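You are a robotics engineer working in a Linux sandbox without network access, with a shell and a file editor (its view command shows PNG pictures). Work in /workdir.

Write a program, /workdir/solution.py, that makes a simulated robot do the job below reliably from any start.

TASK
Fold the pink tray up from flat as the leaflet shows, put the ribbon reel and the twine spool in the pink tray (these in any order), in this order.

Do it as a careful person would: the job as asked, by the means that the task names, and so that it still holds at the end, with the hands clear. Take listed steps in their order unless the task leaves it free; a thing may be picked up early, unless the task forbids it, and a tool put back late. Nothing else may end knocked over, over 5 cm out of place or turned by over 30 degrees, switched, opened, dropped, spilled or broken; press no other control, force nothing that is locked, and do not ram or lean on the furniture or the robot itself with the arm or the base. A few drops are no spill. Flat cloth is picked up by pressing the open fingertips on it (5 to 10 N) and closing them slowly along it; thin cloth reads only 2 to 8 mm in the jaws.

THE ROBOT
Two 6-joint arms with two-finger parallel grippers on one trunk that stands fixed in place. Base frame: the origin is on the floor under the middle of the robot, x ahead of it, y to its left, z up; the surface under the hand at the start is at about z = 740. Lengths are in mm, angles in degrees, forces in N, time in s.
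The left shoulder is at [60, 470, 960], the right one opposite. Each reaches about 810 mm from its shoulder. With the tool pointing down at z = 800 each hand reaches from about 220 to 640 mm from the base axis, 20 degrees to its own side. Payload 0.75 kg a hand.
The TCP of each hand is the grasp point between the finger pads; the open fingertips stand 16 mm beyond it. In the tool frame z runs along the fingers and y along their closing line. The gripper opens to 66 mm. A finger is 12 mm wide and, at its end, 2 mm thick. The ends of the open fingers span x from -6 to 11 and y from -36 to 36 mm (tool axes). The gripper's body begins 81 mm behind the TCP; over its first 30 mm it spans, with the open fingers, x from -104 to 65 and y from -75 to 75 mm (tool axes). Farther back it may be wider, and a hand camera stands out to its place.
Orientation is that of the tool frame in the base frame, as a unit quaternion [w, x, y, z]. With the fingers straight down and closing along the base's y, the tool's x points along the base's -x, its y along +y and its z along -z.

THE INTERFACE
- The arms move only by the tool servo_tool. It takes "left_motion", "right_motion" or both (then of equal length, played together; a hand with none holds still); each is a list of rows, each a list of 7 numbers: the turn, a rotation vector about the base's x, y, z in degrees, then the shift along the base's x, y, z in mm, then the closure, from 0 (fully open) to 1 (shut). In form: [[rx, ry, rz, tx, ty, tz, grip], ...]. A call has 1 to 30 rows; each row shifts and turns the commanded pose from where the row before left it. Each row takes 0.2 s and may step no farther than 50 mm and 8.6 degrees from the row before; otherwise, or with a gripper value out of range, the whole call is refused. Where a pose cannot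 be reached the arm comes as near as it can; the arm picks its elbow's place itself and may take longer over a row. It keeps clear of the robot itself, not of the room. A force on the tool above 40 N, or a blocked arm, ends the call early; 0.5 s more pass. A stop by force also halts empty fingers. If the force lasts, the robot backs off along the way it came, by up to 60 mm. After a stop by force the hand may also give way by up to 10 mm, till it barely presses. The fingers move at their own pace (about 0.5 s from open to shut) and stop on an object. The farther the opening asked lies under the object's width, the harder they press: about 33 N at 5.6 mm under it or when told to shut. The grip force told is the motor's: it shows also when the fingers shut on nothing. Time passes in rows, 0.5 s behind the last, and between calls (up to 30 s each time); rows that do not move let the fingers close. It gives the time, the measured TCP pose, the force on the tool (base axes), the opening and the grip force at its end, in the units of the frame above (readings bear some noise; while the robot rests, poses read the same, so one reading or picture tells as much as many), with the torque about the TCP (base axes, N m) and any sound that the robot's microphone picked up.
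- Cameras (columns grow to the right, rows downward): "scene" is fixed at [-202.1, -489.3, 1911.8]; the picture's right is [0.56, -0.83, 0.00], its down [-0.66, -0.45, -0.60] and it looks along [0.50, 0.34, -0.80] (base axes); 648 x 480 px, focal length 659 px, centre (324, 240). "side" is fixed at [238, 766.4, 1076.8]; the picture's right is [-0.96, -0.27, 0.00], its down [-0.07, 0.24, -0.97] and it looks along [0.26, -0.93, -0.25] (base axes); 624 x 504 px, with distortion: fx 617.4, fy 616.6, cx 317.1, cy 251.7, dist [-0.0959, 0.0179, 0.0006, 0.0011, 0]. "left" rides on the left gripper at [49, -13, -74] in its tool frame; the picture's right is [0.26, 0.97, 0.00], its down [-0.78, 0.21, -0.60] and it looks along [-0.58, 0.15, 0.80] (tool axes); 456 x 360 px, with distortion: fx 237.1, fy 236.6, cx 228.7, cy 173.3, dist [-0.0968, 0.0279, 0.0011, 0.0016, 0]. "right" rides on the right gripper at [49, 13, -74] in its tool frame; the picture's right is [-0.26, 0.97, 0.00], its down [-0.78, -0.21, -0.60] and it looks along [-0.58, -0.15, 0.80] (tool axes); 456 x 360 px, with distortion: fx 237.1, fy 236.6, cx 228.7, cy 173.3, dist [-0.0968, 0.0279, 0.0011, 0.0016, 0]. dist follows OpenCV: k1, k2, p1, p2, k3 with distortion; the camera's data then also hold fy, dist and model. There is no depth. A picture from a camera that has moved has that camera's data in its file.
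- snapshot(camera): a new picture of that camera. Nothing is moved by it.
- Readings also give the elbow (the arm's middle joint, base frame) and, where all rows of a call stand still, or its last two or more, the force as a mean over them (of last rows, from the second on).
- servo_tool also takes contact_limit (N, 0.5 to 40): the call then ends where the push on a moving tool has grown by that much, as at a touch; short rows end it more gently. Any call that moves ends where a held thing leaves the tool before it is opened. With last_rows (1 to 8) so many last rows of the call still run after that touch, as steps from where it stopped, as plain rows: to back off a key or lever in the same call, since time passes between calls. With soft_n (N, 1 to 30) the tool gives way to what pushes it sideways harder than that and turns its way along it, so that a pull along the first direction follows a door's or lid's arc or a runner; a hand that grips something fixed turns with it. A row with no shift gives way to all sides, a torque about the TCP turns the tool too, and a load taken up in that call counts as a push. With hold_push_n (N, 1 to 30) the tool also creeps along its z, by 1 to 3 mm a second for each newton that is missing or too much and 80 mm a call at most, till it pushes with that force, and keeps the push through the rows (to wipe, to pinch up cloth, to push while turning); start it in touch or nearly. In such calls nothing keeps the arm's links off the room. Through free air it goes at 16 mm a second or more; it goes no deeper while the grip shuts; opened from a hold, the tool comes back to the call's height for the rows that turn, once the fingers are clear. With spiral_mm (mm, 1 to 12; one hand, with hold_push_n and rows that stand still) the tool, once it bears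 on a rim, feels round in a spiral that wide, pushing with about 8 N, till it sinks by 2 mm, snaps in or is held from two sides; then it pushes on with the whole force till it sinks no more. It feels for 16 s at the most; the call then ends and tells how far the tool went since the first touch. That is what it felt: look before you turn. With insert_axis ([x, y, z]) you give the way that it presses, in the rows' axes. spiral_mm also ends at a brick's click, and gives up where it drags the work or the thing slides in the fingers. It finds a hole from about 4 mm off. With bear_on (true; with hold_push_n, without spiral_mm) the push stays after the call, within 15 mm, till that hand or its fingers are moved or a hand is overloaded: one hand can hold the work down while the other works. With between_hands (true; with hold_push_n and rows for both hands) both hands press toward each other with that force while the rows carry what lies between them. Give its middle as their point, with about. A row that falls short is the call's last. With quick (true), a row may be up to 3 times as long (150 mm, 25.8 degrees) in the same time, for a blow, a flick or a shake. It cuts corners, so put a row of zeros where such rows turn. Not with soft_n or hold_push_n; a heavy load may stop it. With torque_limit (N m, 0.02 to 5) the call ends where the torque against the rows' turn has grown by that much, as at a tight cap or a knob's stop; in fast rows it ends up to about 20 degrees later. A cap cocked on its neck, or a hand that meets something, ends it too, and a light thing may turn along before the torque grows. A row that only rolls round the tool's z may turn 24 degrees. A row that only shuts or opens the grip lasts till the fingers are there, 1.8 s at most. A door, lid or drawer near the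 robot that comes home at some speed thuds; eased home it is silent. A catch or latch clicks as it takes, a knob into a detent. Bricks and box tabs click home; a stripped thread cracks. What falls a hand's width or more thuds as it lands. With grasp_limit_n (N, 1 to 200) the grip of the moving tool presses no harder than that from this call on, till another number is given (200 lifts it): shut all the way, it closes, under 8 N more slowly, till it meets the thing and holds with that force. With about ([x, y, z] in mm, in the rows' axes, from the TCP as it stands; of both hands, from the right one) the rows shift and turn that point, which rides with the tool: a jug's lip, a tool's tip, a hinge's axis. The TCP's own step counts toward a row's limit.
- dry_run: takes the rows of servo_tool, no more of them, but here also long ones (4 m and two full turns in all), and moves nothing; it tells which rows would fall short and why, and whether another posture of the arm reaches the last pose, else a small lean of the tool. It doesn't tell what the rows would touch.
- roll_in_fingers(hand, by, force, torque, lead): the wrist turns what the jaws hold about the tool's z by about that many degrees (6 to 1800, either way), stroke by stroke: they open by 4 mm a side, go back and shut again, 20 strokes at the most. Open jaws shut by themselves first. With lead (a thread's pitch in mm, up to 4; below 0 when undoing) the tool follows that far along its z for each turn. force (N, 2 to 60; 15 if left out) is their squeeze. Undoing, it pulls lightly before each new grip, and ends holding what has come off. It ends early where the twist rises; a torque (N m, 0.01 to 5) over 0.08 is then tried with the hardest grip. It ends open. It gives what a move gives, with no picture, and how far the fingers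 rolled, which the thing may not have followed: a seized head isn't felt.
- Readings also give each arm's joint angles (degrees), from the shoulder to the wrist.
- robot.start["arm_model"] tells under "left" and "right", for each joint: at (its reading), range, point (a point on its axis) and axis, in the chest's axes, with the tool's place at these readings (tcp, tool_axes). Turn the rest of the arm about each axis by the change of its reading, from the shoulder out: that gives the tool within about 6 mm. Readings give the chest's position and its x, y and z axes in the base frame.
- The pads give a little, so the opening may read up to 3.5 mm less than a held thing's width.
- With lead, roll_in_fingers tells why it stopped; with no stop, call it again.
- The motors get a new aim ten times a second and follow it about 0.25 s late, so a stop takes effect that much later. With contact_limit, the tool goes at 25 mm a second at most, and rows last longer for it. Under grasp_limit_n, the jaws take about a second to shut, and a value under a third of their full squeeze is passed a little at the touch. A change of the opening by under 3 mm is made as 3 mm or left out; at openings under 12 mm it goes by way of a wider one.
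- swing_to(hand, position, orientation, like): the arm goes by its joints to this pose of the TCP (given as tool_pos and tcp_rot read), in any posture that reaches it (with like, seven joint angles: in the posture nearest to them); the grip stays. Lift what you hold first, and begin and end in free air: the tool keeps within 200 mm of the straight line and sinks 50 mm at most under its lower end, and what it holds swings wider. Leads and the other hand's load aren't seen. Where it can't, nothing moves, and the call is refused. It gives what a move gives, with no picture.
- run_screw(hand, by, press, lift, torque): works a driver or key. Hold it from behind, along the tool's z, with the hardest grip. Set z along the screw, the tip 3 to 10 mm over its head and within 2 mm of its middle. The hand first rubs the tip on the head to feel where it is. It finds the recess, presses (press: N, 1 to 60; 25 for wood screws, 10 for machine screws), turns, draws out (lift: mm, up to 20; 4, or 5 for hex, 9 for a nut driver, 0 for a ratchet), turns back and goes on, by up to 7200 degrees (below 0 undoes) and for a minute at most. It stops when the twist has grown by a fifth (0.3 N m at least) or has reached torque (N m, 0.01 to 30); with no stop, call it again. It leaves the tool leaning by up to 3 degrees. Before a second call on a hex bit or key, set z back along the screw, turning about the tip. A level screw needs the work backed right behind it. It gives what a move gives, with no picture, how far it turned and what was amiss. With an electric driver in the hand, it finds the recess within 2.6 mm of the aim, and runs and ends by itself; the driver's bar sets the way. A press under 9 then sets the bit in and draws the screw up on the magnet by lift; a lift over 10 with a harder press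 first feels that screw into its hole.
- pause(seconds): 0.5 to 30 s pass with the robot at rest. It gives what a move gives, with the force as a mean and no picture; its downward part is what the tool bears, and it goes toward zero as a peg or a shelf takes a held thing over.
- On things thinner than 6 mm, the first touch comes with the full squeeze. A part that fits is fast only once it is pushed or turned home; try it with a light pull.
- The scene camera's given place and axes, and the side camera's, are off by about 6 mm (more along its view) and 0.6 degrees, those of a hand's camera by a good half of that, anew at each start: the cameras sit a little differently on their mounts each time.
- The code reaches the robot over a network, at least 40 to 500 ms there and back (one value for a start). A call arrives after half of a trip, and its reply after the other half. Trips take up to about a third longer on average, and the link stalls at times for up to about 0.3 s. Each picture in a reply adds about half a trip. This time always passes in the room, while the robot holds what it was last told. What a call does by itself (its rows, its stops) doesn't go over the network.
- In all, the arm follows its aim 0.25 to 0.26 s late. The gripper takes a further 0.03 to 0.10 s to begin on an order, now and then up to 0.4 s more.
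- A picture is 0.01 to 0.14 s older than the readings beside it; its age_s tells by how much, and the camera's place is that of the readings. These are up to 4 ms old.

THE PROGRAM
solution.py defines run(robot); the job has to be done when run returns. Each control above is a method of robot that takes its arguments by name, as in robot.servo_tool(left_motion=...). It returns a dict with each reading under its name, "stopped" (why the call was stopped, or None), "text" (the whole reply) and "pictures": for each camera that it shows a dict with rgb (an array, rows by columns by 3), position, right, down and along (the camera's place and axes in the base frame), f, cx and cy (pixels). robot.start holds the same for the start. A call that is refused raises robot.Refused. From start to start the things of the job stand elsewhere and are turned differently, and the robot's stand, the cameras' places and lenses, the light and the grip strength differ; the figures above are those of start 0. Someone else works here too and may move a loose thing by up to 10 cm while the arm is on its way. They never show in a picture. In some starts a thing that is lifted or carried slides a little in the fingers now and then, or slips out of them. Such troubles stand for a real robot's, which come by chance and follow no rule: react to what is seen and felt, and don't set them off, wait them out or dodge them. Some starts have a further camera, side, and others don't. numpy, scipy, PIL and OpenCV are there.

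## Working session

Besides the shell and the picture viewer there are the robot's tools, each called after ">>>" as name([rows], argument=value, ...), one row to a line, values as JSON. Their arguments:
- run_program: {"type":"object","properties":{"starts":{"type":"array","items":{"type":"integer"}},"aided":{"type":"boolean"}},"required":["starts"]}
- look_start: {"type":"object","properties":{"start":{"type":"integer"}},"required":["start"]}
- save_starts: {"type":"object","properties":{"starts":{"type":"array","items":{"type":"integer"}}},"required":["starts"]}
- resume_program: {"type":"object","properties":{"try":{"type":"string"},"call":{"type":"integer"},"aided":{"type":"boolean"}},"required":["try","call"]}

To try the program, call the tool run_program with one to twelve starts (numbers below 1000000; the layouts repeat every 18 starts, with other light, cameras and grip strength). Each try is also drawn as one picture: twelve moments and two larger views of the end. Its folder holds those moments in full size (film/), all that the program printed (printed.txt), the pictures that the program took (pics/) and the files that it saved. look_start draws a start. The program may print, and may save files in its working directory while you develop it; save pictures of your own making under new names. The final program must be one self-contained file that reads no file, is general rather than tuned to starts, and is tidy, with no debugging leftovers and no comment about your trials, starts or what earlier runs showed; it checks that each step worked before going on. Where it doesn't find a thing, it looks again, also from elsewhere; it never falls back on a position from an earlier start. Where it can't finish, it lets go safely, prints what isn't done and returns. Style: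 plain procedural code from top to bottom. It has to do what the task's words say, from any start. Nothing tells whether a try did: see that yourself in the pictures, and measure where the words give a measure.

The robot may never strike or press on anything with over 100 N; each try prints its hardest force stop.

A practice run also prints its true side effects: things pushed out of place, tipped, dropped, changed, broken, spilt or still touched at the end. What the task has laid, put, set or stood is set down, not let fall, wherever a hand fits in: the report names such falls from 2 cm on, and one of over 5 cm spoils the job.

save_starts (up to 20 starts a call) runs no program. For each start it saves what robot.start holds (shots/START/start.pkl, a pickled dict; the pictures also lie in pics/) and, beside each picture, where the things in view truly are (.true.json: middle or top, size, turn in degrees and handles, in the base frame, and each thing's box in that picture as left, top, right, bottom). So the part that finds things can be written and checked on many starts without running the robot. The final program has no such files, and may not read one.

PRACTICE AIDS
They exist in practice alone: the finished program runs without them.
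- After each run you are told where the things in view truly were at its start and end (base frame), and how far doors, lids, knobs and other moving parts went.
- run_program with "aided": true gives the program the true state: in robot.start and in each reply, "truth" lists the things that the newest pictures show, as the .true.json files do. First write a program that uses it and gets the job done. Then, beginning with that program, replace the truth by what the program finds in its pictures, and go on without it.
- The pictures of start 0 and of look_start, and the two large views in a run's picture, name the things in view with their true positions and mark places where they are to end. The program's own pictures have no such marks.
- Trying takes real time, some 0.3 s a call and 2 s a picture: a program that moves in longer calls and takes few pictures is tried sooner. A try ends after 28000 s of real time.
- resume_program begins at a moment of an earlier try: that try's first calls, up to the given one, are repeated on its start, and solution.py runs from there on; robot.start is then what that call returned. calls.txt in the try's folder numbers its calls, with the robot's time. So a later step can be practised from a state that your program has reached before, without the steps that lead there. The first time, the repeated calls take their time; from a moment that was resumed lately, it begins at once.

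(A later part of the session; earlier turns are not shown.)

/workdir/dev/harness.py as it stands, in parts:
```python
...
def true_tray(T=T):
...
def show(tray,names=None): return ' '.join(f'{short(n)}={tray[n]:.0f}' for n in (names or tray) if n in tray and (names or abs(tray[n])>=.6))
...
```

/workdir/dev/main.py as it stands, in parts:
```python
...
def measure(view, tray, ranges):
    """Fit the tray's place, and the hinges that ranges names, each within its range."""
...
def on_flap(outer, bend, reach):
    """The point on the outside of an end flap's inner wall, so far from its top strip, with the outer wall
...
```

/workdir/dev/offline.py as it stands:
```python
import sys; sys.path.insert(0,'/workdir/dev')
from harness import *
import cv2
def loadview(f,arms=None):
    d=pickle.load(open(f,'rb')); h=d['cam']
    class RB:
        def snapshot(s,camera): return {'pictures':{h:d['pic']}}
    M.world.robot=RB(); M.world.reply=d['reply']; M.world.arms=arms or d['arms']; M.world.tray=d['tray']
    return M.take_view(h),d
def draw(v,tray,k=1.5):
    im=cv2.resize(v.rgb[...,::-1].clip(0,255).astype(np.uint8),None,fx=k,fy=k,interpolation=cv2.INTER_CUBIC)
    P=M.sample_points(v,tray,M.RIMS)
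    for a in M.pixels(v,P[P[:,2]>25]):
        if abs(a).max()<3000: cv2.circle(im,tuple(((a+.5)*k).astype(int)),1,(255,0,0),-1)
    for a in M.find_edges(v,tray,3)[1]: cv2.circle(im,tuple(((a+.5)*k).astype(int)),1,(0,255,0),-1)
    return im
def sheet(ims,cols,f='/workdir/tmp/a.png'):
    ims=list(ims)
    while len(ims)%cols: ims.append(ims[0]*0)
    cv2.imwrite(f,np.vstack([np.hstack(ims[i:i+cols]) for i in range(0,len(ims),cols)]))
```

```bash
cd /workdir; cat > /tmp/t.py <<'E'
import sys; sys.path.insert(0,'/workdir/dev')
from offline import *
ims=[]
for run,ns in (('049_start9',(51,52,54)),('049_start1',(52,53,55)),('049_start4',(52,53,55))):
    for n in ns:
        v,d=loadview(f'/workdir/runs/{run}/v{n:03d}.pkl'); h='left'; M.world.tray['inner',h]=0
        t,m=M.measure(v,M.world.tray,{('outer',h):(0,40),('top',h):(0,60)}); T=true_tray(d['truth'])
        z=lambda t:M.on_flap(t['outer',h],t['top',h]+t['inner',h],57)[2]
        print(run,n,round(m,2),show(t,['x','y',('outer',h),('top',h),('inner',h)]),round(z(t)),'| true',show(T,['x','y',('outer',h),('top',h),('inner',h)]),round(z(T)))
        if run[-1]=='1': ims.append(draw(v,t,1.2))
sheet(ims,3)
E
python3 /tmp/t.py; for s in 9 1 4; do grep -E "look.*(wf|wn)=[-0-9]*/" runs/049_start$s/printed.txt | head -7 | cut -c1-90; done
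```

```text
049_start9 51 0.93 x=352 y=-9 oL=1 tL=-2 iL=0 0 | true x=346 y=-9 oL=0 tL=-0 iL=0 0
049_start9 52 0.88 x=352 y=-10 oL=8 tL=2 iL=1 20 | true x=345 y=-9 oL=7 tL=5 iL=-0 20
049_start9 54 0.86 x=351 y=-9 oL=12 tL=4 iL=1 29 | true x=344 y=-8 oL=11 tL=5 iL=0 29
049_start1 52 0.95 x=349 y=-13 oL=0 tL=-2 iL=0 -1 | true x=350 y=-13 oL=0 tL=-0 iL=0 0
049_start1 53 0.85 x=349 y=-12 oL=10 tL=-1 iL=0 20 | true x=349 y=-14 oL=9 tL=-0 iL=0 20
049_start1 55 0.95 x=346 y=-12 oL=13 tL=-0 iL=0 28 | true x=347 y=-14 oL=13 tL=0 iL=0 28
049_start4 52 0.87 x=353 y=-11 oL=1 tL=-2 iL=-0 -1 | true x=349 y=-15 oL=0 tL=-0 iL=0 0
049_start4 53 0.89 x=351 y=-14 oL=9 tL=-2 iL=0 18 | true x=347 y=-17 oL=9 tL=-0 iL=-0 19
049_start4 55 0.86 x=349 y=-13 oL=14 tL=-1 iL=0 28 | true x=345 y=-17 oL=14 tL=0 iL=0 29
 look v30 t114 m0.98 z0.2  x=343/336 y=-14/-15 yaw=-2/-1 wf=0/0 efR=1/0 | 
 look v31 t126 m0.92 z-0.2  x=342/336 y=-15/-15 yaw=-2/-1 wf=-0/0 efR=1/0 | 
 look v32 t151 m0.94 z0.7  x=344/337 y=-14/-16 yaw=-4/-4 wf=14/14 efR=1/-0 | 
 look v33 t203 m0.82 z0.2  x=343/337 y=-15/-16 yaw=-4/-4 wf=91/91 efR=-29/-28 | efL=-28
 look v36 t233 m0.90 z-0.0  x=388/382 y=-15/-15 yaw=-1/0 wn=-0/0 enR=0/0 | efR=-28 wf=91 e
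 look v37 t247 m0.90 z-0.0  x=388/382 y=-16/-15 yaw=-1/0 wn=-0/0 enR=1/0 | efR=-28 wf=91 e
 look v38 t271 m0.90 z0.2  x=389/382 y=-15/-15 yaw=-1/0 wn=14/15 enR=-0/0 | efR=-28 wf=91 
 look v31 t118 m0.93 z-0.7  x=332/333 y=-16/-18 yaw=-0/-1 wf=1/0 efR=-0/0 | 
 look v32 t130 m0.92 z-0.1  x=333/333 y=-16/-18 yaw=-0/-1 wf=0/0 efR=-0/0 | 
 look v33 t154 m0.94 z0.2  x=334/334 y=-18/-19 yaw=-2/-2 wf=17/16 efR=1/0 | 
 look v34 t204 m0.80 z-0.2  x=334/333 y=-19/-19 yaw=-2/-2 wf=92/92 efR=-31/-30 | efL=-30
 look v37 t232 m0.89 z-0.6  x=387/387 y=-19/-21 yaw=-1/-1 wn=1/0 enR=0/0 | efR=-30 efL=-30
 look v38 t244 m0.90 z-0.3  x=388/387 y=-18/-21 yaw=-1/-1 wn=-0/0 enR=1/0 | efR=-30 efL=-3
 look v39 t267 m0.87 z-0.7  x=386/386 y=-19/-20 yaw=-0/-1 wn=16/15 enR=-0/0 | efR=-30 efL=
 look v31 t146 m0.99 z-0.0  x=336/332 y=-21/-25 yaw=1/0 wf=-0/0 efR=0/0 | 
 look v32 t159 m0.97 z0.2  x=336/332 y=-21/-25 yaw=1/0 wf=0/0 efR=0/0 | 
 look v33 t185 m0.99 z-0.1  x=336/331 y=-20/-26 yaw=0/-1 wf=17/16 efR=0/0 | 
 look v34 t238 m0.85 z-0.4  x=336/331 y=-20/-26 yaw=-0/-1 wf=90/91 efR=-26/-26 | efL=-26
 look v37 t268 m0.91 z0.1  x=387/382 y=-20/-25 yaw=0/0 wn=-0/0 enR=0/0 | efL=-26 wf=90 efR
 look v38 t282 m0.97 z0.2  x=386/382 y=-21/-25 yaw=0/0 wn=-0/0 enR=1/0 | efL=-26 wf=90 efR
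 look v39 t307 m0.96 z-0.4  x=388/382 y=-20/-25 yaw=0/0 wn=14/14 enR=0/0 | efL=-26 wf=90 e
```

View /workdir/tmp/a.png

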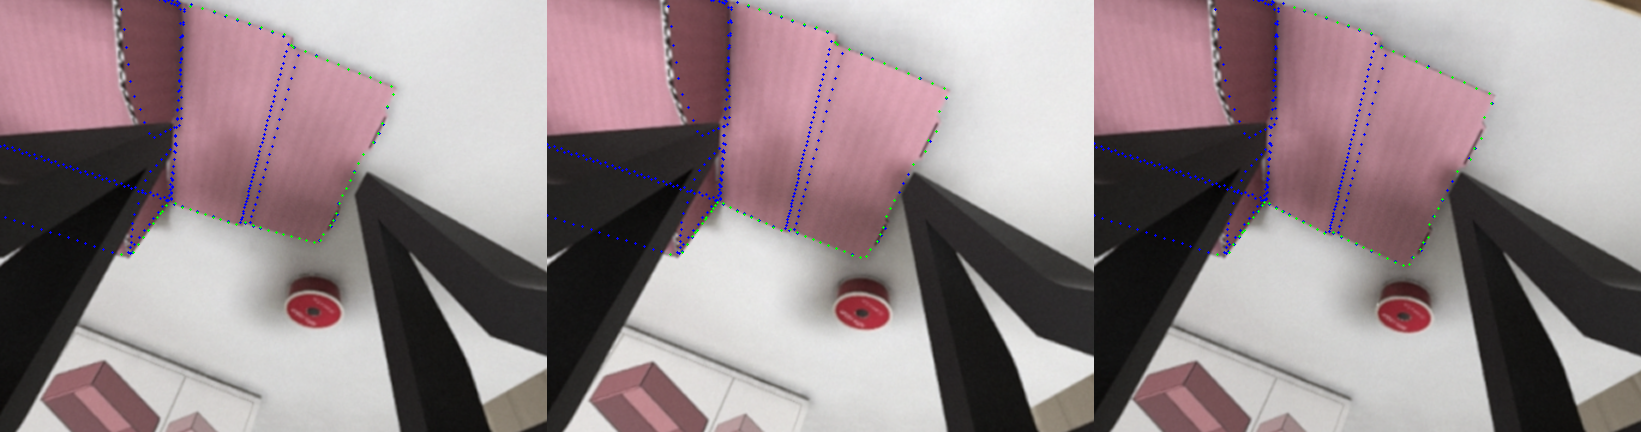

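```bash
cd /workdir; cat dev/mk.sh; wc -l dev/p/*.py; cat dev/p/a_base.py
```

```text
#!/bin/bash
cat /workdir/dev/p/[a-z]_*.py > /workdir/dev/main.py
  261 dev/p/a_base.py
  197 dev/p/b_vision.py
  109 dev/p/c_calib.py
  305 dev/p/d_fold.py
   13 dev/p/f_run.py
  885 total
"""Fold the pink roll-end tray from its flat blank, then put the ribbon reel and the twine spool in it.

Lengths are in mm, angles in degrees, forces in N. Work on the tray is given in a hand's own tray
axes (v, u, z): v across the tray away from the robot, u along it toward that hand's side, z up
from the table.
"""
from types import SimpleNamespace

import cv2
import numpy as np
from scipy import ndimage
from scipy.optimize import least_squares
from scipy.spatial.transform import Rotation

HANDS = ('left', 'right')
SIDE = {'left': 1, 'right': -1}
OTHER = {'left': 'right', 'right': 'left'}
FAR, NEAR = 1, -1
TABLE = 740.0
NO_PUSH = (0, 0, 0)

# The arms: joint axes and links from the shoulder out, joint ranges, stiffness (N m / rad), friction (degrees).
SHOULDER = {hand: np.array([60.0, 470.0 * SIDE[hand], 960.0]) for hand in HANDS}
LINKS = np.array([[0, 0, 0], [59.5, 0, 300], [0, 0, 200], [0, 0, 100], [0, 0, 104.7], [0, 0, 95]])
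LINK_MASS = np.array([0.8, 0.79, 0.32, 0.41, 0.9])
JOINT_LOW = np.array([-175, -104, 2, -175, -105, -175])
JOINT_HIGH = np.array([175, 70, 178, 175, 126, 175])
STIFFNESS = np.array([85, 210, 210, 30, 65, 10.4])
FRICTION = np.array([0.23, 0.24, 0.35, 0.1, 0.11, 0.39])
FULL_GAP = 66.0
TIP_DEPTH = 16.5
FINGER_CORNER = np.array([8.0, 33.3, 16.0])

# The blank: hinge lines, panel sizes and outlines.
HALF_CARD = 1.5
WALL_HINGE, WALL_HEIGHT = 66.44, 58.5
EAR_HINGE = 105.0
OUTER_HINGE, TOP_HINGE, INNER_HINGE, FLAP_END = 108.23, 166.27, 173.16, 230.1
EAR_OUTLINE = [(69.5, EAR_HINGE), (122.9, EAR_HINGE), (120.5, 142.7), (107, 168.1), (71, 168.1)]
INNER_OUTLINE = [(64.1, INNER_HINGE), (61, FLAP_END), (47, FLAP_END), (44, 233), (26, 233), (23, FLAP_END)]
SLOT_OUTLINE = [(21.4, 99.9), (48.9, 99.9), (48.9, 104.5), (21.4, 104.5)]
POSE = ('x', 'y', 'z', 'pitch', 'roll', 'yaw')

# What the program knows: the robot, its last reply, the two arms and the tray's pose and hinge angles.
world = SimpleNamespace(robot=None, reply=None, arms={}, tray={})


class Trouble(Exception):
    """A move was stopped, or a step did not work."""


# ---------------------------------------------------------------- geometry

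def sin(degrees):
    return np.sin(np.radians(degrees))


def cos(degrees):
    return np.cos(np.radians(degrees))


def unit(vector):
    return np.asarray(vector, float) / np.linalg.norm(vector)


def turn(vector):
    """Rotation matrix of a rotation vector in degrees."""
    return cv2.Rodrigues(np.radians(np.asarray(vector, float)))[0]


def turn_vector(matrix):
    return Rotation.from_matrix(matrix).as_rotvec(degrees=True)


def transform(rotation, shift):
    matrix = np.eye(4)
    matrix[:3, :3], matrix[:3, 3] = rotation, shift
    return matrix


def pose_matrix(pose):
    return transform(turn(pose[3:]), pose[:3])


def pose_vector(matrix):
    return np.r_[matrix[:3, 3], turn_vector(matrix[:3, :3])]


def pose_of(tray):
    return np.array([tray[name] for name in POSE])


# ---------------------------------------------------------------- the arms

def forward(hand, joints):
    """The TCP's place and axes, and each joint's place and axis."""
    twist, bend = np.array([0, 0, -SIDE[hand]]), np.array([0, 1, 0])
    place, rotation, pivots, axes = SHOULDER[hand], np.eye(3), [], []
    for axis, link, angle in zip((twist, bend, bend, twist, bend, twist), LINKS, joints):
        pivots.append(place)
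        axes.append(rotation @ axis)
        rotation = rotation @ turn(axis * angle)
        place = place + rotation @ link
    return place, rotation, np.array(pivots), np.array(axes)


def inverse(hand, place, rotation):
    """The joint angles that put the TCP there, with the elbow up and the forearm least twisted."""
    upper, fore = np.linalg.norm(LINKS[1]), LINKS[2:4, 2].sum()
    wrist = place - LINKS[4:, 2].sum() * rotation[:, 2] - SHOULDER[hand]
    span = np.linalg.norm(wrist)
    if span > upper + fore - 1:
        raise Trouble(f'the {hand} hand cannot reach {place.round()}')
    heading, slope = np.degrees([np.arctan2(wrist[1], wrist[0]), np.arccos(wrist[2] / span)])
    at_shoulder = np.degrees(np.arccos((upper ** 2 + span ** 2 - fore ** 2) / (2 * upper * span)))
    at_wrist = np.degrees(np.arccos((fore ** 2 + span ** 2 - upper ** 2) / (2 * fore * span)))
    shoulder = slope - at_shoulder - np.degrees(np.arctan2(LINKS[1, 0], LINKS[1, 2]))
    rest = (turn([0, 0, heading]) @ turn([0, slope + at_wrist, 0])).T @ rotation
    twist, bend, roll = np.degrees([np.arctan2(rest[1, 2], rest[0, 2]), np.arccos(np.clip(rest[2, 2], -1, 1)),
                                    np.arctan2(rest[2, 1], -rest[2, 0])])
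    sign = -SIDE[hand]
    return np.array([sign * heading, shoulder, slope + at_wrist - shoulder, sign * twist, bend, sign * roll])


def command_for(hand, joints, motion, push):
    """The pose to ask for, so that the soft, miscalibrated arm ends at these joints and pushes so."""
    place, rotation, pivots, axes = forward(hand, joints)
    centres = np.array([0.3 * pivots[1] + 0.7 * pivots[2], (pivots[2] + pivots[3]) / 2, (pivots[3] + pivots[4]) / 2,
                        0.4 * pivots[4] + 0.6 * pivots[5], place + rotation @ [-20, 0, -105]])
    weights = np.outer(LINK_MASS, [0, 0, -9.81e-3])
    load = np.array([axes[j] @ np.cross(centres - pivots[j], weights)[max(j - 1, 0):].sum(0) for j in range(6)])
    sag = np.array([0, 0.106, 0.13, 0.45, 0.15, 0]) * load - [0, 0.09, 0, 0, 0, 0]
    drag = (FRICTION + np.array([0, 0.046, 0.016, 0, 0, 0]) * abs(load)) * np.clip(motion / 0.06, -1, 1)
    tip = place + rotation @ tip_offset(hand)
    give = np.degrees(np.cross(axes, tip - pivots) @ push / 1000 / STIFFNESS)
    return forward(hand, joints - world.arms[hand].errors[:6] - sag + drag + give)[:2]


def read_joints(hand):
    return np.delete(world.reply[hand + '_joint angles'], 2)


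def tip_offset(hand):
    """The fingertip that the waypoints steer, in tool axes."""
    arm = world.arms[hand]
    return np.array([arm.tip_x, arm.finger * (arm.gap / 2 + 1), TIP_DEPTH])


def own_axes(hand):
    """Origin and axes (v, u, z) of a hand's own tray frame."""
    tray = world.tray
    return np.array([tray['x'], tray['y'], TABLE]), turn([0, 0, tray['yaw']]) * [1, SIDE[hand], 1]


def aim(camera, lean_v=0, lean_u=0):
    """Closing and pointing directions of a hand whose camera stands out that far round from v toward u,
    and which leans toward v and u by these angles."""
    closing = np.array([-sin(camera), cos(camera), 0])
    return closing, -unit([np.tan(np.radians(lean_v)), np.tan(np.radians(lean_u)), 1])


def tool_axes(hand, directions):
    axes = own_axes(hand)[1]
    closing, pointing = -SIDE[hand] * axes @ directions[0], axes @ directions[1]
    closing = unit(closing - pointing * (closing @ pointing))
    return np.array([np.cross(closing, pointing), closing, pointing]).T


def steer(hand, tip_x=4, toward=None):
    """Let the waypoints steer the tip of the finger that lies toward a direction, or the middle of both."""
    arm = world.arms[hand]
    arm.tip_x = tip_x
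    arm.finger = 0 if toward is None else np.sign(arm.rotation[:, 1] @ own_axes(hand)[1] @ toward)


def swing(hand, at, directions):
    """Swing through free air so that the middle of the fingertips ends there."""
    arm = world.arms[hand]
    origin, axes = own_axes(hand)
    steer(hand)
    rotation = tool_axes(hand, directions)
    place = origin + axes @ at - rotation @ tip_offset(hand)
    joints = inverse(hand, place, rotation)
    sent = command_for(hand, joints, joints - arm.joints, np.zeros(3))
    quaternion = np.roll(Rotation.from_matrix(sent[1]).as_quat(), 1)
    try:
        world.reply = world.robot.swing_to(hand=hand, position=sent[0].tolist(), orientation=quaternion.tolist(),
                                           like=np.insert(joints - arm.errors[:6], 2, 0).tolist())
    except world.robot.Refused as refusal:
        raise Trouble(str(refusal))
    arm.place, arm.rotation, arm.joints, arm.push, arm.sent = place, rotation, joints, np.zeros(3), sent
    if world.reply['stopped']:
        raise Trouble(world.reply['stopped'])


def leg(hand, waypoint):
    """Start and change of a hand's tip, gap and push, and its start axes and turn, up to a waypoint."""
    arm = world.arms[hand]
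    origin, axes = own_axes(hand)
    start = np.r_[arm.place + arm.rotation @ tip_offset(hand), arm.gap, arm.push]
    tip = origin + axes @ waypoint['at'] if 'at' in waypoint else start[:3]
    push = axes @ waypoint['push'] if 'push' in waypoint else arm.push
    end = np.r_[tip + axes @ waypoint.get('by', np.zeros(3)), waypoint.get('gap', arm.gap), push]
    rotation = tool_axes(hand, waypoint['aim']) if 'aim' in waypoint else arm.rotation
    return start, end - start, arm.rotation, turn_vector(rotation @ arm.rotation.T)


def row(hand, state, rotation):
    """The servo row that takes a hand on to this tip, gap, push and rotation."""
    arm = world.arms[hand]
    arm.gap, arm.push, arm.rotation = state[3], state[4:], rotation
    arm.place = state[:3] - rotation @ tip_offset(hand)
    joints = inverse(hand, arm.place, rotation)
    sent = command_for(hand, joints, joints - arm.joints, arm.push)
    step = np.r_[turn_vector(sent[1] @ arm.sent[1].T), sent[0] - arm.sent[0], np.clip(1 - arm.gap / FULL_GAP, 0, 1)]
    arm.joints, arm.sent = joints, sent
    return step.round(4).tolist()


def move_both(ways, step=30, **options):
    """Take one or both hands through equally many waypoints. A waypoint may give the tip's place (at) or
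    shift (by), the hand's aim, the gap and the push; what it leaves out stays. Gives the sounds heard."""
    rows = {hand: [] for hand in ways}
    for waypoints in zip(*ways.values()):
        legs = {hand: leg(hand, waypoint) for hand, waypoint in zip(ways, waypoints)}
        count = int(np.ceil(max(max(np.linalg.norm(change[:3]) / step, abs(change[3] * world.arms[hand].finger) / 8,
                                    np.linalg.norm(change[4:]) / 3, np.linalg.norm(spin) / 7, 1) - 1e-6
                                for hand, (_, change, _, spin) in legs.items())))
        for hand, (start, change, rotation, spin) in legs.items():
            for part in np.arange(1, count + 1) / count:
                rows[hand].append(row(hand, start + change * part, turn(spin * part) @ rotation))
    heard = ''
    for first in range(0, len(next(iter(rows.values()))), 30):
        try:
            world.reply = world.robot.servo_tool(**{hand + '_motion': rows[hand][first:first + 30] for hand in rows}, **options)
        except world.robot.Refused as refusal:
            raise Trouble(str(refusal))
        if world.reply['stopped'] or 'out of reach' in world.reply['text']:
            raise Trouble(world.reply['stopped'] or 'a move fell short')
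        heard += str(world.reply.get('heard', ''))
    return heard


def move(hand, waypoints, step=30, **options):
    return move_both({hand: waypoints}, step, **options)


def work(hand, waypoints, step=6):
    """Move one hand while the other, which holds the tray down, braces it against the pushes."""
    down = world.arms[OTHER[hand]].push[2]
    braces = [{'push': (-point['push'][0], point['push'][1], down)} if 'push' in point else {} for point in waypoints]
    return move_both({hand: waypoints, OTHER[hand]: braces}, step)


def set_gap(hand, gap, **options):
    """Open or close the fingers about their middle."""
    arm = world.arms[hand]
    finger, arm.finger = arm.finger, 0
    if gap != arm.gap or options:
        move(hand, [{'gap': gap}] * 3, **options)
    arm.finger = finger
```

```bash
cd /workdir; cat dev/p/b_vision.py dev/p/c_calib.py
```

```text
# ---------------------------------------------------------------- seeing the tray

def mirrored(outline):
    return outline + [(-v, u) for v, u in outline[::-1]]


def make_panels():
    """The blank's panels, parents first: name, parent, a point on the hinge, its axis, and the outline."""
    panels = [('base', None, (0, 0, 0), (0, 0, 0), mirrored([(WALL_HINGE, -OUTER_HINGE), (WALL_HINGE, OUTER_HINGE)]))]
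    for side in (FAR, NEAR):
        edge = WALL_HINGE + WALL_HEIGHT
        outline = [(WALL_HINGE, -EAR_HINGE), (edge, -EAR_HINGE), (edge, EAR_HINGE), (WALL_HINGE, EAR_HINGE)]
        panels.append((('wall', side), 'base', (side * WALL_HINGE, 0, 0), (0, -side, 0), np.array(outline) * [side, 1]))
    for hand, end in SIDE.items():
        chain = [(('outer', hand), 'base', OUTER_HINGE, mirrored([(67.5, OUTER_HINGE), (67.5, TOP_HINGE)])),
                 (('top', hand), ('outer', hand), TOP_HINGE, mirrored([(64.1, TOP_HINGE), (64.1, INNER_HINGE)])),
                 (('inner', hand), ('top', hand), INNER_HINGE, mirrored(INNER_OUTLINE))]
        chain += [(('ear', side, hand), ('wall', side), EAR_HINGE, np.array(EAR_OUTLINE) * [side, 1]) for side in (FAR, NEAR)]
        panels += [(name, parent, (0, end * hinge, 0), (end, 0, 0), np.array(outline) * [1, end])
                   for name, parent, hinge, outline in chain]
    return [SimpleNamespace(name=name, parent=parent, hinge=np.array(hinge), axis=np.array(axis), outline=np.array(outline))
            for name, parent, hinge, axis, outline in panels]


def edge_samples(outline, spacing):
    """Points along an outline, each with the direction out of it."""
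    following = np.roll(outline, -1, 0)
    sense = np.sign((outline[:, 0] * following[:, 1] - outline[:, 1] * following[:, 0]).sum())
    samples = []
    for start, end in zip(outline, following):
        count, along = int(np.linalg.norm(end - start) / spacing), unit(end - start)
        samples += [[*(start + (end - start) * (k + 0.5) / count), sense * along[1], -sense * along[0]] for k in range(count)]
    return np.array(samples)


PANELS = make_panels()
HINGES = [panel.name for panel in PANELS[1:]]
RIMS = np.array([[number, *sample] for number, panel in enumerate(PANELS) for sample in edge_samples(panel.outline, 6)])
SLOTS = np.array([[0, *sample * [1, 1, -1, -1]] for v in (1, -1) for u in (1, -1)
                  for sample in edge_samples(np.array(SLOT_OUTLINE) * [v, u], 4.4)])


def place_panels(tray):
    """Each panel's transform from the flat blank's mid-plane to the base frame."""
    frames = {None: pose_matrix(pose_of(tray)) @ transform(np.eye(3), [0, 0, HALF_CARD])}
    for panel in PANELS:
        rotation = turn(panel.axis * tray.get(panel.name, 0))
        frames[panel.name] = frames[panel.parent] @ transform(rotation, panel.hinge - rotation @ panel.hinge)
    return np.array([frames[panel.name] for panel in PANELS])


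def camera_mount(hand, errors):
    """A hand camera's transform in the tool frame. An arm's errors are six of its joint readings,
    and three each of its camera's place and turn."""
    side = SIDE[hand]
    axes = np.array([[0.2564 * side, -0.7756, -0.5768], [0.9666, 0.2057 * side, 0.153 * side], [0, -0.5968, 0.8024]])
    return transform(turn(errors[9:]) @ axes, errors[6:9] + [48.55, -12.93 * side, -73.8])


def camera_pose(hand, joints, errors):
    place, rotation = forward(hand, joints + errors[:6])[:2]
    return transform(rotation, place) @ camera_mount(hand, errors)


def take_view(hand):
    """A hand camera's picture, undistorted, with its colours reckoned against the table's."""
    arm = world.arms[hand]
    shot = world.robot.snapshot(camera=hand)['pictures'][hand]
    lens = np.array([[shot['f'], 0, shot['cx'] - 0.5], [0, shot.get('fy', shot['f']), shot['cy'] - 0.5], [0, 0, 1]])
    rgb = cv2.undistort(np.asarray(shot['rgb'], np.float32), lens, np.array(shot.get('dist', np.zeros(5))))
    if arm.balance is None:
        bright = rgb[rgb[..., 1] > np.percentile(rgb[..., 1], 70)]
        arm.balance = np.median(bright[:, 1:2] / (bright + 1e-3), axis=0)
    rgb = rgb * arm.balance
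    soft = cv2.GaussianBlur(rgb, (0, 0), 0.8) + 4
    red, blue = np.log(soft[..., 0] / soft[..., 1]), np.log(soft[..., 2] / soft[..., 1])
    dark = cv2.morphologyEx((rgb.max(2) < 85).astype(np.uint8), cv2.MORPH_OPEN, np.ones((7, 7), np.uint8))
    dark = cv2.dilate(dark, np.ones((5, 5), np.uint8))
    pink = (red > 0.17) & (red < 1) & (blue > -0.1)
    joints = read_joints(hand)
    return SimpleNamespace(hand=hand, joints=joints, camera=camera_pose(hand, joints, arm.errors), lens=lens, rgb=rgb,
                           red=red, blue=blue, dark=dark, votes=(np.where(pink, 1, -1) * (1 - dark)).astype(np.float32))


def pixels(view, points):
    """Pixels of points in the camera's axes."""
    return points[..., :2] / np.maximum(points[..., 2:], 1) * view.lens[[0, 1], [0, 1]] + view.lens[:2, 2]


def facing_panels(view, tray):
    """Each panel's transform from the face that the camera sees to the camera's axes."""
    frames = np.linalg.inv(view.camera) @ place_panels(tray)
    normals = frames[:, :3, 2]
    frames[:, :3, 3] -= HALF_CARD * normals * np.sign((normals * frames[:, :3, 3]).sum(1))[:, None]
    return frames[:, :3][:, :, [0, 1, 3]]


def silhouette(view, tray, first=0):
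    """The pixels that the tray's panels cover, from the one with that number on."""
    mask = np.zeros(view.votes.shape, np.uint8)
    for panel, frame in list(zip(PANELS, facing_panels(view, tray)))[first:]:
        corners = panel.outline @ frame[:, :2].T + frame[:, 2]
        ahead = []
        for start, end in zip(corners, np.roll(corners, -1, 0)):
            if start[2] > 20:
                ahead.append(start)
            if (start[2] > 20) != (end[2] > 20):
                ahead.append(start + (end - start) * (20 - start[2]) / (end[2] - start[2]))
        if ahead:
            cv2.fillPoly(mask, [(pixels(view, np.array(ahead)) * 8).round().astype(np.int32)], 1, shift=3)
    return mask


def cover(view, tray):
    """Pink pixels less other pixels under the tray's silhouette."""
    return float((silhouette(view, tray) * view.votes).sum())


def sample_points(view, tray, samples):
    """Points on panels (panel number, v, u) in the camera's axes."""
    frames = facing_panels(view, tray)[samples[:, 0].astype(int)]
    return np.einsum('nij,nj->ni', frames[:, :, :2], samples[:, 1:3]) + frames[:, :, 2]


def read(image, spots, order=0, outside=0):
    return ndimage.map_coordinates(image, [spots[..., 1], spots[..., 0]], order=order, cval=outside)


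def find_edges(view, tray, reach):
    """Search so many pixels to either side of the tray's outline for where the pink ends.
    Gives the samples found, their pixels and normals, and how many were looked for."""
    samples = np.vstack([RIMS, SLOTS])
    points = sample_points(view, tray, samples)
    spots = pixels(view, points)
    along = pixels(view, sample_points(view, tray, samples[:, :3] + samples[:, [0, 4, 3]] * [0, 1, -1])) - spots
    along /= np.linalg.norm(along, axis=1)[:, None] + 1e-9
    normals = along[:, ::-1] * [1, -1]
    outward = pixels(view, sample_points(view, tray, samples[:, :3] + samples[:, [0, 3, 4]] * [0, 1, 1])) - spots
    normals *= np.sign((outward * normals).sum(1))[:, None]
    beside = spots + 3 * normals
    hidden = np.where(np.arange(len(samples)) < len(RIMS), read(silhouette(view, tray), beside, outside=1),
                      read(silhouette(view, tray, 1), beside, outside=1))
    keep = (points[:, 2] > 25) & (hidden == 0) & (read(view.dark, spots, outside=1) == 0)
    samples, spots, along, normals = samples[keep], spots[keep], along[keep], normals[keep]

    offsets = np.arange(-reach - 2, reach + 2.1, 0.5)
    lines = spots[:, None] + normals[:, None] * offsets[:, None]
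    pinkness = view.rgb[..., 0] - view.rgb[..., 1]
    profiles = sum(read(pinkness, lines + k * along[:, None], 1) for k in (-1, 0, 1)) / 3
    drops = -2 * ndimage.gaussian_filter1d(profiles, 1.5, axis=1, order=1)
    drops[ndimage.maximum_filter1d(read(view.dark, lines, outside=1), 7, axis=1) > 0] = 0
    drops[:, :3] = drops[:, -3:] = 0
    best = np.argmax(drops * (1 - 0.3 * abs(offsets) / (reach + 2)), axis=1).clip(1, len(offsets) - 2)
    before, peak, after = (drops[np.arange(len(best)), best + k] for k in (-1, 0, 1))
    shift = offsets[best] + 0.5 * np.clip(0.5 * (before - after) / np.minimum(before - 2 * peak + after, -1e-6), -1, 1)
    good = (peak > 4) & (before > 0) & (after > 0)
    return samples[good], (spots + normals * shift[:, None])[good], normals[good], len(samples)


def fit_tray(view, tray, spreads, reaches):
    """Fit the tray's outline to a view, changing the values that spreads names by about so much.
    Gives the tray, the covariance of those values and the share of the outline that matches."""
    names, spread = list(spreads), np.array(list(spreads.values()), float)
    start = values = np.array([tray[name] for name in names], float)
    for reach in reaches:
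        samples, spots, normals, sought = find_edges(view, {**tray, **dict(zip(names, values))}, reach)

        def misfit(trial):
            drawn = pixels(view, sample_points(view, {**tray, **dict(zip(names, trial))}, samples))
            return np.r_[((drawn - spots) * normals).sum(1), (trial - start) / spread * max(reach / 2, 2)]

        result = least_squares(misfit, values, loss='cauchy', f_scale=max(reach / 5, 0.7), max_nfev=15)
        values = result.x
    match = (abs(result.fun[:len(samples)]) < 1.5).sum() / max(sought, 40)
    covariance = np.linalg.inv(result.jac.T @ result.jac / 4 + np.diag(0.1 / spread ** 2))
    return {**tray, **dict(zip(names, values))}, covariance, match


def search_tray(view, tray):
    """The tray, folded as given, slid and turned on the table to where it covers most pink."""
    cell, size = 5.0, 300
    corner = np.array([400, 0]) - cell * size / 2
    ground = np.linalg.inv(view.camera)[:3] @ np.array([[cell, 0, corner[0]], [0, cell, corner[1]], [0, 0, TABLE], [0, 0, 1]])
    grid = np.dstack([*np.meshgrid(np.arange(size), np.arange(size)), np.ones((size, size))]) @ ground.T
    votes = read(view.votes, pixels(view, grid)) * (grid[..., 2] > 20)
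    best = (-np.inf, tray)
    for yaw in range(-60, 61, 4):
        stamp = np.zeros((111, 111), np.uint8)
        for panel, frame in zip(PANELS, place_panels({**tray, **dict(zip(POSE, (0, 0, 0, 0, 0, yaw)))})):
            corners = panel.outline @ frame[:2, :2].T + frame[:2, 3]
            cv2.fillPoly(stamp, [(corners / cell + 55).round().astype(np.int32)], 1)
        _, score, _, spot = cv2.minMaxLoc(cv2.filter2D(votes, -1, stamp.astype(np.float32), borderType=cv2.BORDER_CONSTANT))
        if score > best[0]:
            best = (score, {**tray, **dict(zip(POSE, (*(corner + cell * np.array(spot)), TABLE, 0, 0, yaw)))})
    return best[1]


# ---------------------------------------------------------------- calibrating the arms on the flat blank

# Looks for calibrating: the fingertips' place (v, u, z) and the hand's aim.
FIRST_LOOKS = [((-20, 120, 260), (180, 10, 0)), ((0, 190, 200), (90, 0, 10)), ((-50, 130, 140), (130, -15, 0)),
               ((0, 130, 130), (180, 0, 20))]
CLOSE_LOOKS = [((0, 170, 130), (90, 0, 15)), ((60, 130, 80), (90, 15, 0)), ((-60, 130, 80), (90, -15, 0)),
               ((-20, 190, 55), (90, 0, 25)), ((-60, 140, 60), (150, -8, 5)), ((-40, 180, 60), (180, 0, 20)),
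               ((-40, 120, 90), (180, -10, -15)), ((0, 110, 100), (225, 0, 5)), ((0, 90, 110), (270, 0, 15))]
LOOSE = dict(zip(POSE, (20, 20, 20, 6, 6, 6)))


def sight_blank(view):
    """Where the flat blank seems to lie in a view, with the covariance of that; None if it isn't made out."""
    fits = [fit_tray(view, world.tray, LOOSE, (20, 12, 6, 4, 3))]
    if fits[0][2] < 0.7:
        fits.append(fit_tray(view, search_tray(view, world.tray), LOOSE, (30, 20, 12, 6, 4, 3)))
    tray, covariance, match = max(fits, key=lambda fit: fit[2])
    if match < 0.6:
        return None
    weight = np.linalg.inv(np.linalg.cholesky(covariance + np.diag([1, 1, 1, 0.3, 0.3, 0.3]) ** 2))
    return SimpleNamespace(hand=view.hand, joints=view.joints, camera=view.camera, pose=pose_of(tray), weight=weight)


def corner_pixels(view, errors):
    """Where the two open fingertips' corners show in a view, given the errors of the camera's mount."""
    into_camera = np.linalg.inv(camera_mount(view.hand, errors))
    return pixels(view, np.array([[*FINGER_CORNER * [1, side, 1], 1] for side in (1, -1)]) @ into_camera[:3].T)


def sight_fingertips(view):
    """Note the fingertips' corners in the brightest of all the hand's views so far: only the fingers stay dark."""
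    arm = world.arms[view.hand]
    arm.brightest = np.maximum(arm.brightest, view.rgb.mean(2))
    corners = []
    for side, expected in zip((1, -1), corner_pixels(view, np.zeros(12))):
        column, line = expected.round().astype(int) - 28
        patch = cv2.resize(arm.brightest[line:line + 56, column:column + 56], None, fx=4, fy=4, interpolation=cv2.INTER_CUBIC)
        dark, bright = np.percentile(patch, [3, 60])
        lines, columns = np.nonzero(patch < (dark + bright) / 2)
        apex = np.argmin(0.55 * side * columns + 0.83 * lines)
        corners.append([column + (columns[apex] - 1.5) / 4, line + (lines[apex] - 1.5) / 4])
    arm.fingertips = SimpleNamespace(hand=view.hand, lens=view.lens, corners=np.array(corners))


def adjust(series):
    """Find the arms' errors and the blank's places that explain all sightings best.
    The blank lay still during each series. Gives the worst misfit in the last one."""
    spread = np.tile([4] * 6 + [4] * 3 + [0.4] * 3, 2)

    def misfit(values):
        errors = dict(zip(HANDS, values[:24].reshape(2, 12)))
        parts = [values[:24] / spread]
        for hand in HANDS:
            tips = world.arms[hand].fingertips
            if tips:
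                parts.append((corner_pixels(tips, errors[hand]) - tips.corners).ravel() / 0.7)
        for sightings, (x, y, yaw) in zip(series, values[24:].reshape(-1, 3)):
            for seen in sightings:
                camera = camera_pose(seen.hand, seen.joints, errors[seen.hand])
                pose = pose_vector(seen.camera @ np.linalg.inv(camera) @ pose_matrix([x, y, TABLE, 0, 0, yaw]))
                parts.append(seen.weight @ (pose - seen.pose))
        return np.concatenate(parts)

    start = np.concatenate([world.arms[hand].errors for hand in HANDS] + [sightings[-1].pose[[0, 1, 5]] for sightings in series])
    result = least_squares(misfit, start, loss='soft_l1', f_scale=2, max_nfev=20)
    for hand, errors in zip(HANDS, result.x[:24].reshape(2, 12)):
        world.arms[hand].errors = errors
    world.tray.update(zip(('x', 'y', 'yaw'), result.x[-3:]))
    return abs(result.fun[-6 * len(series[-1]):]).max()


def above(hand, x, y, z):
    """A point over the table, given in the base frame's x and y, in a hand's own tray axes."""
    origin, axes = own_axes(hand)
    return axes.T @ (np.array([x, y, TABLE + z]) - origin)


def square_aim(hand, camera, lean_v=0, lean_u=0):
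    """Like aim, but reckoned from the robot's axes, however the tray lies."""
    back = turn([0, 0, -SIDE[hand] * world.tray['yaw']])
    return tuple(back @ direction for direction in aim(camera, lean_v, lean_u))


def park(hand):
    swing(hand, above(hand, 390, SIDE[hand] * 340, 240), square_aim(hand, 180, 5, 0))


def calibrate(looks, series):
    """Look at the flat blank with each hand from several sides, adding a series of sightings."""
    for _ in range(3):
        sightings = []
        for hand in HANDS:
            side = SIDE[hand]
            middle = max(side * world.tray['y'], -30)
            for (v, u, z), angles in looks:
                swing(hand, above(hand, 385 + v, side * (middle + u), z), square_aim(hand, *angles))
                view = take_view(hand)
                sight_fingertips(view)
                seen = sight_blank(view)
                if seen:
                    sightings.append(seen)
                    worst = adjust(series + [sightings])
            park(hand)
        if all(sum(seen.hand == hand for seen in sightings) >= len(looks) / 2 for hand in HANDS) and worst < 10:
            series.append(sightings)
            return
    raise Trouble('the flat blank was not made out')
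```

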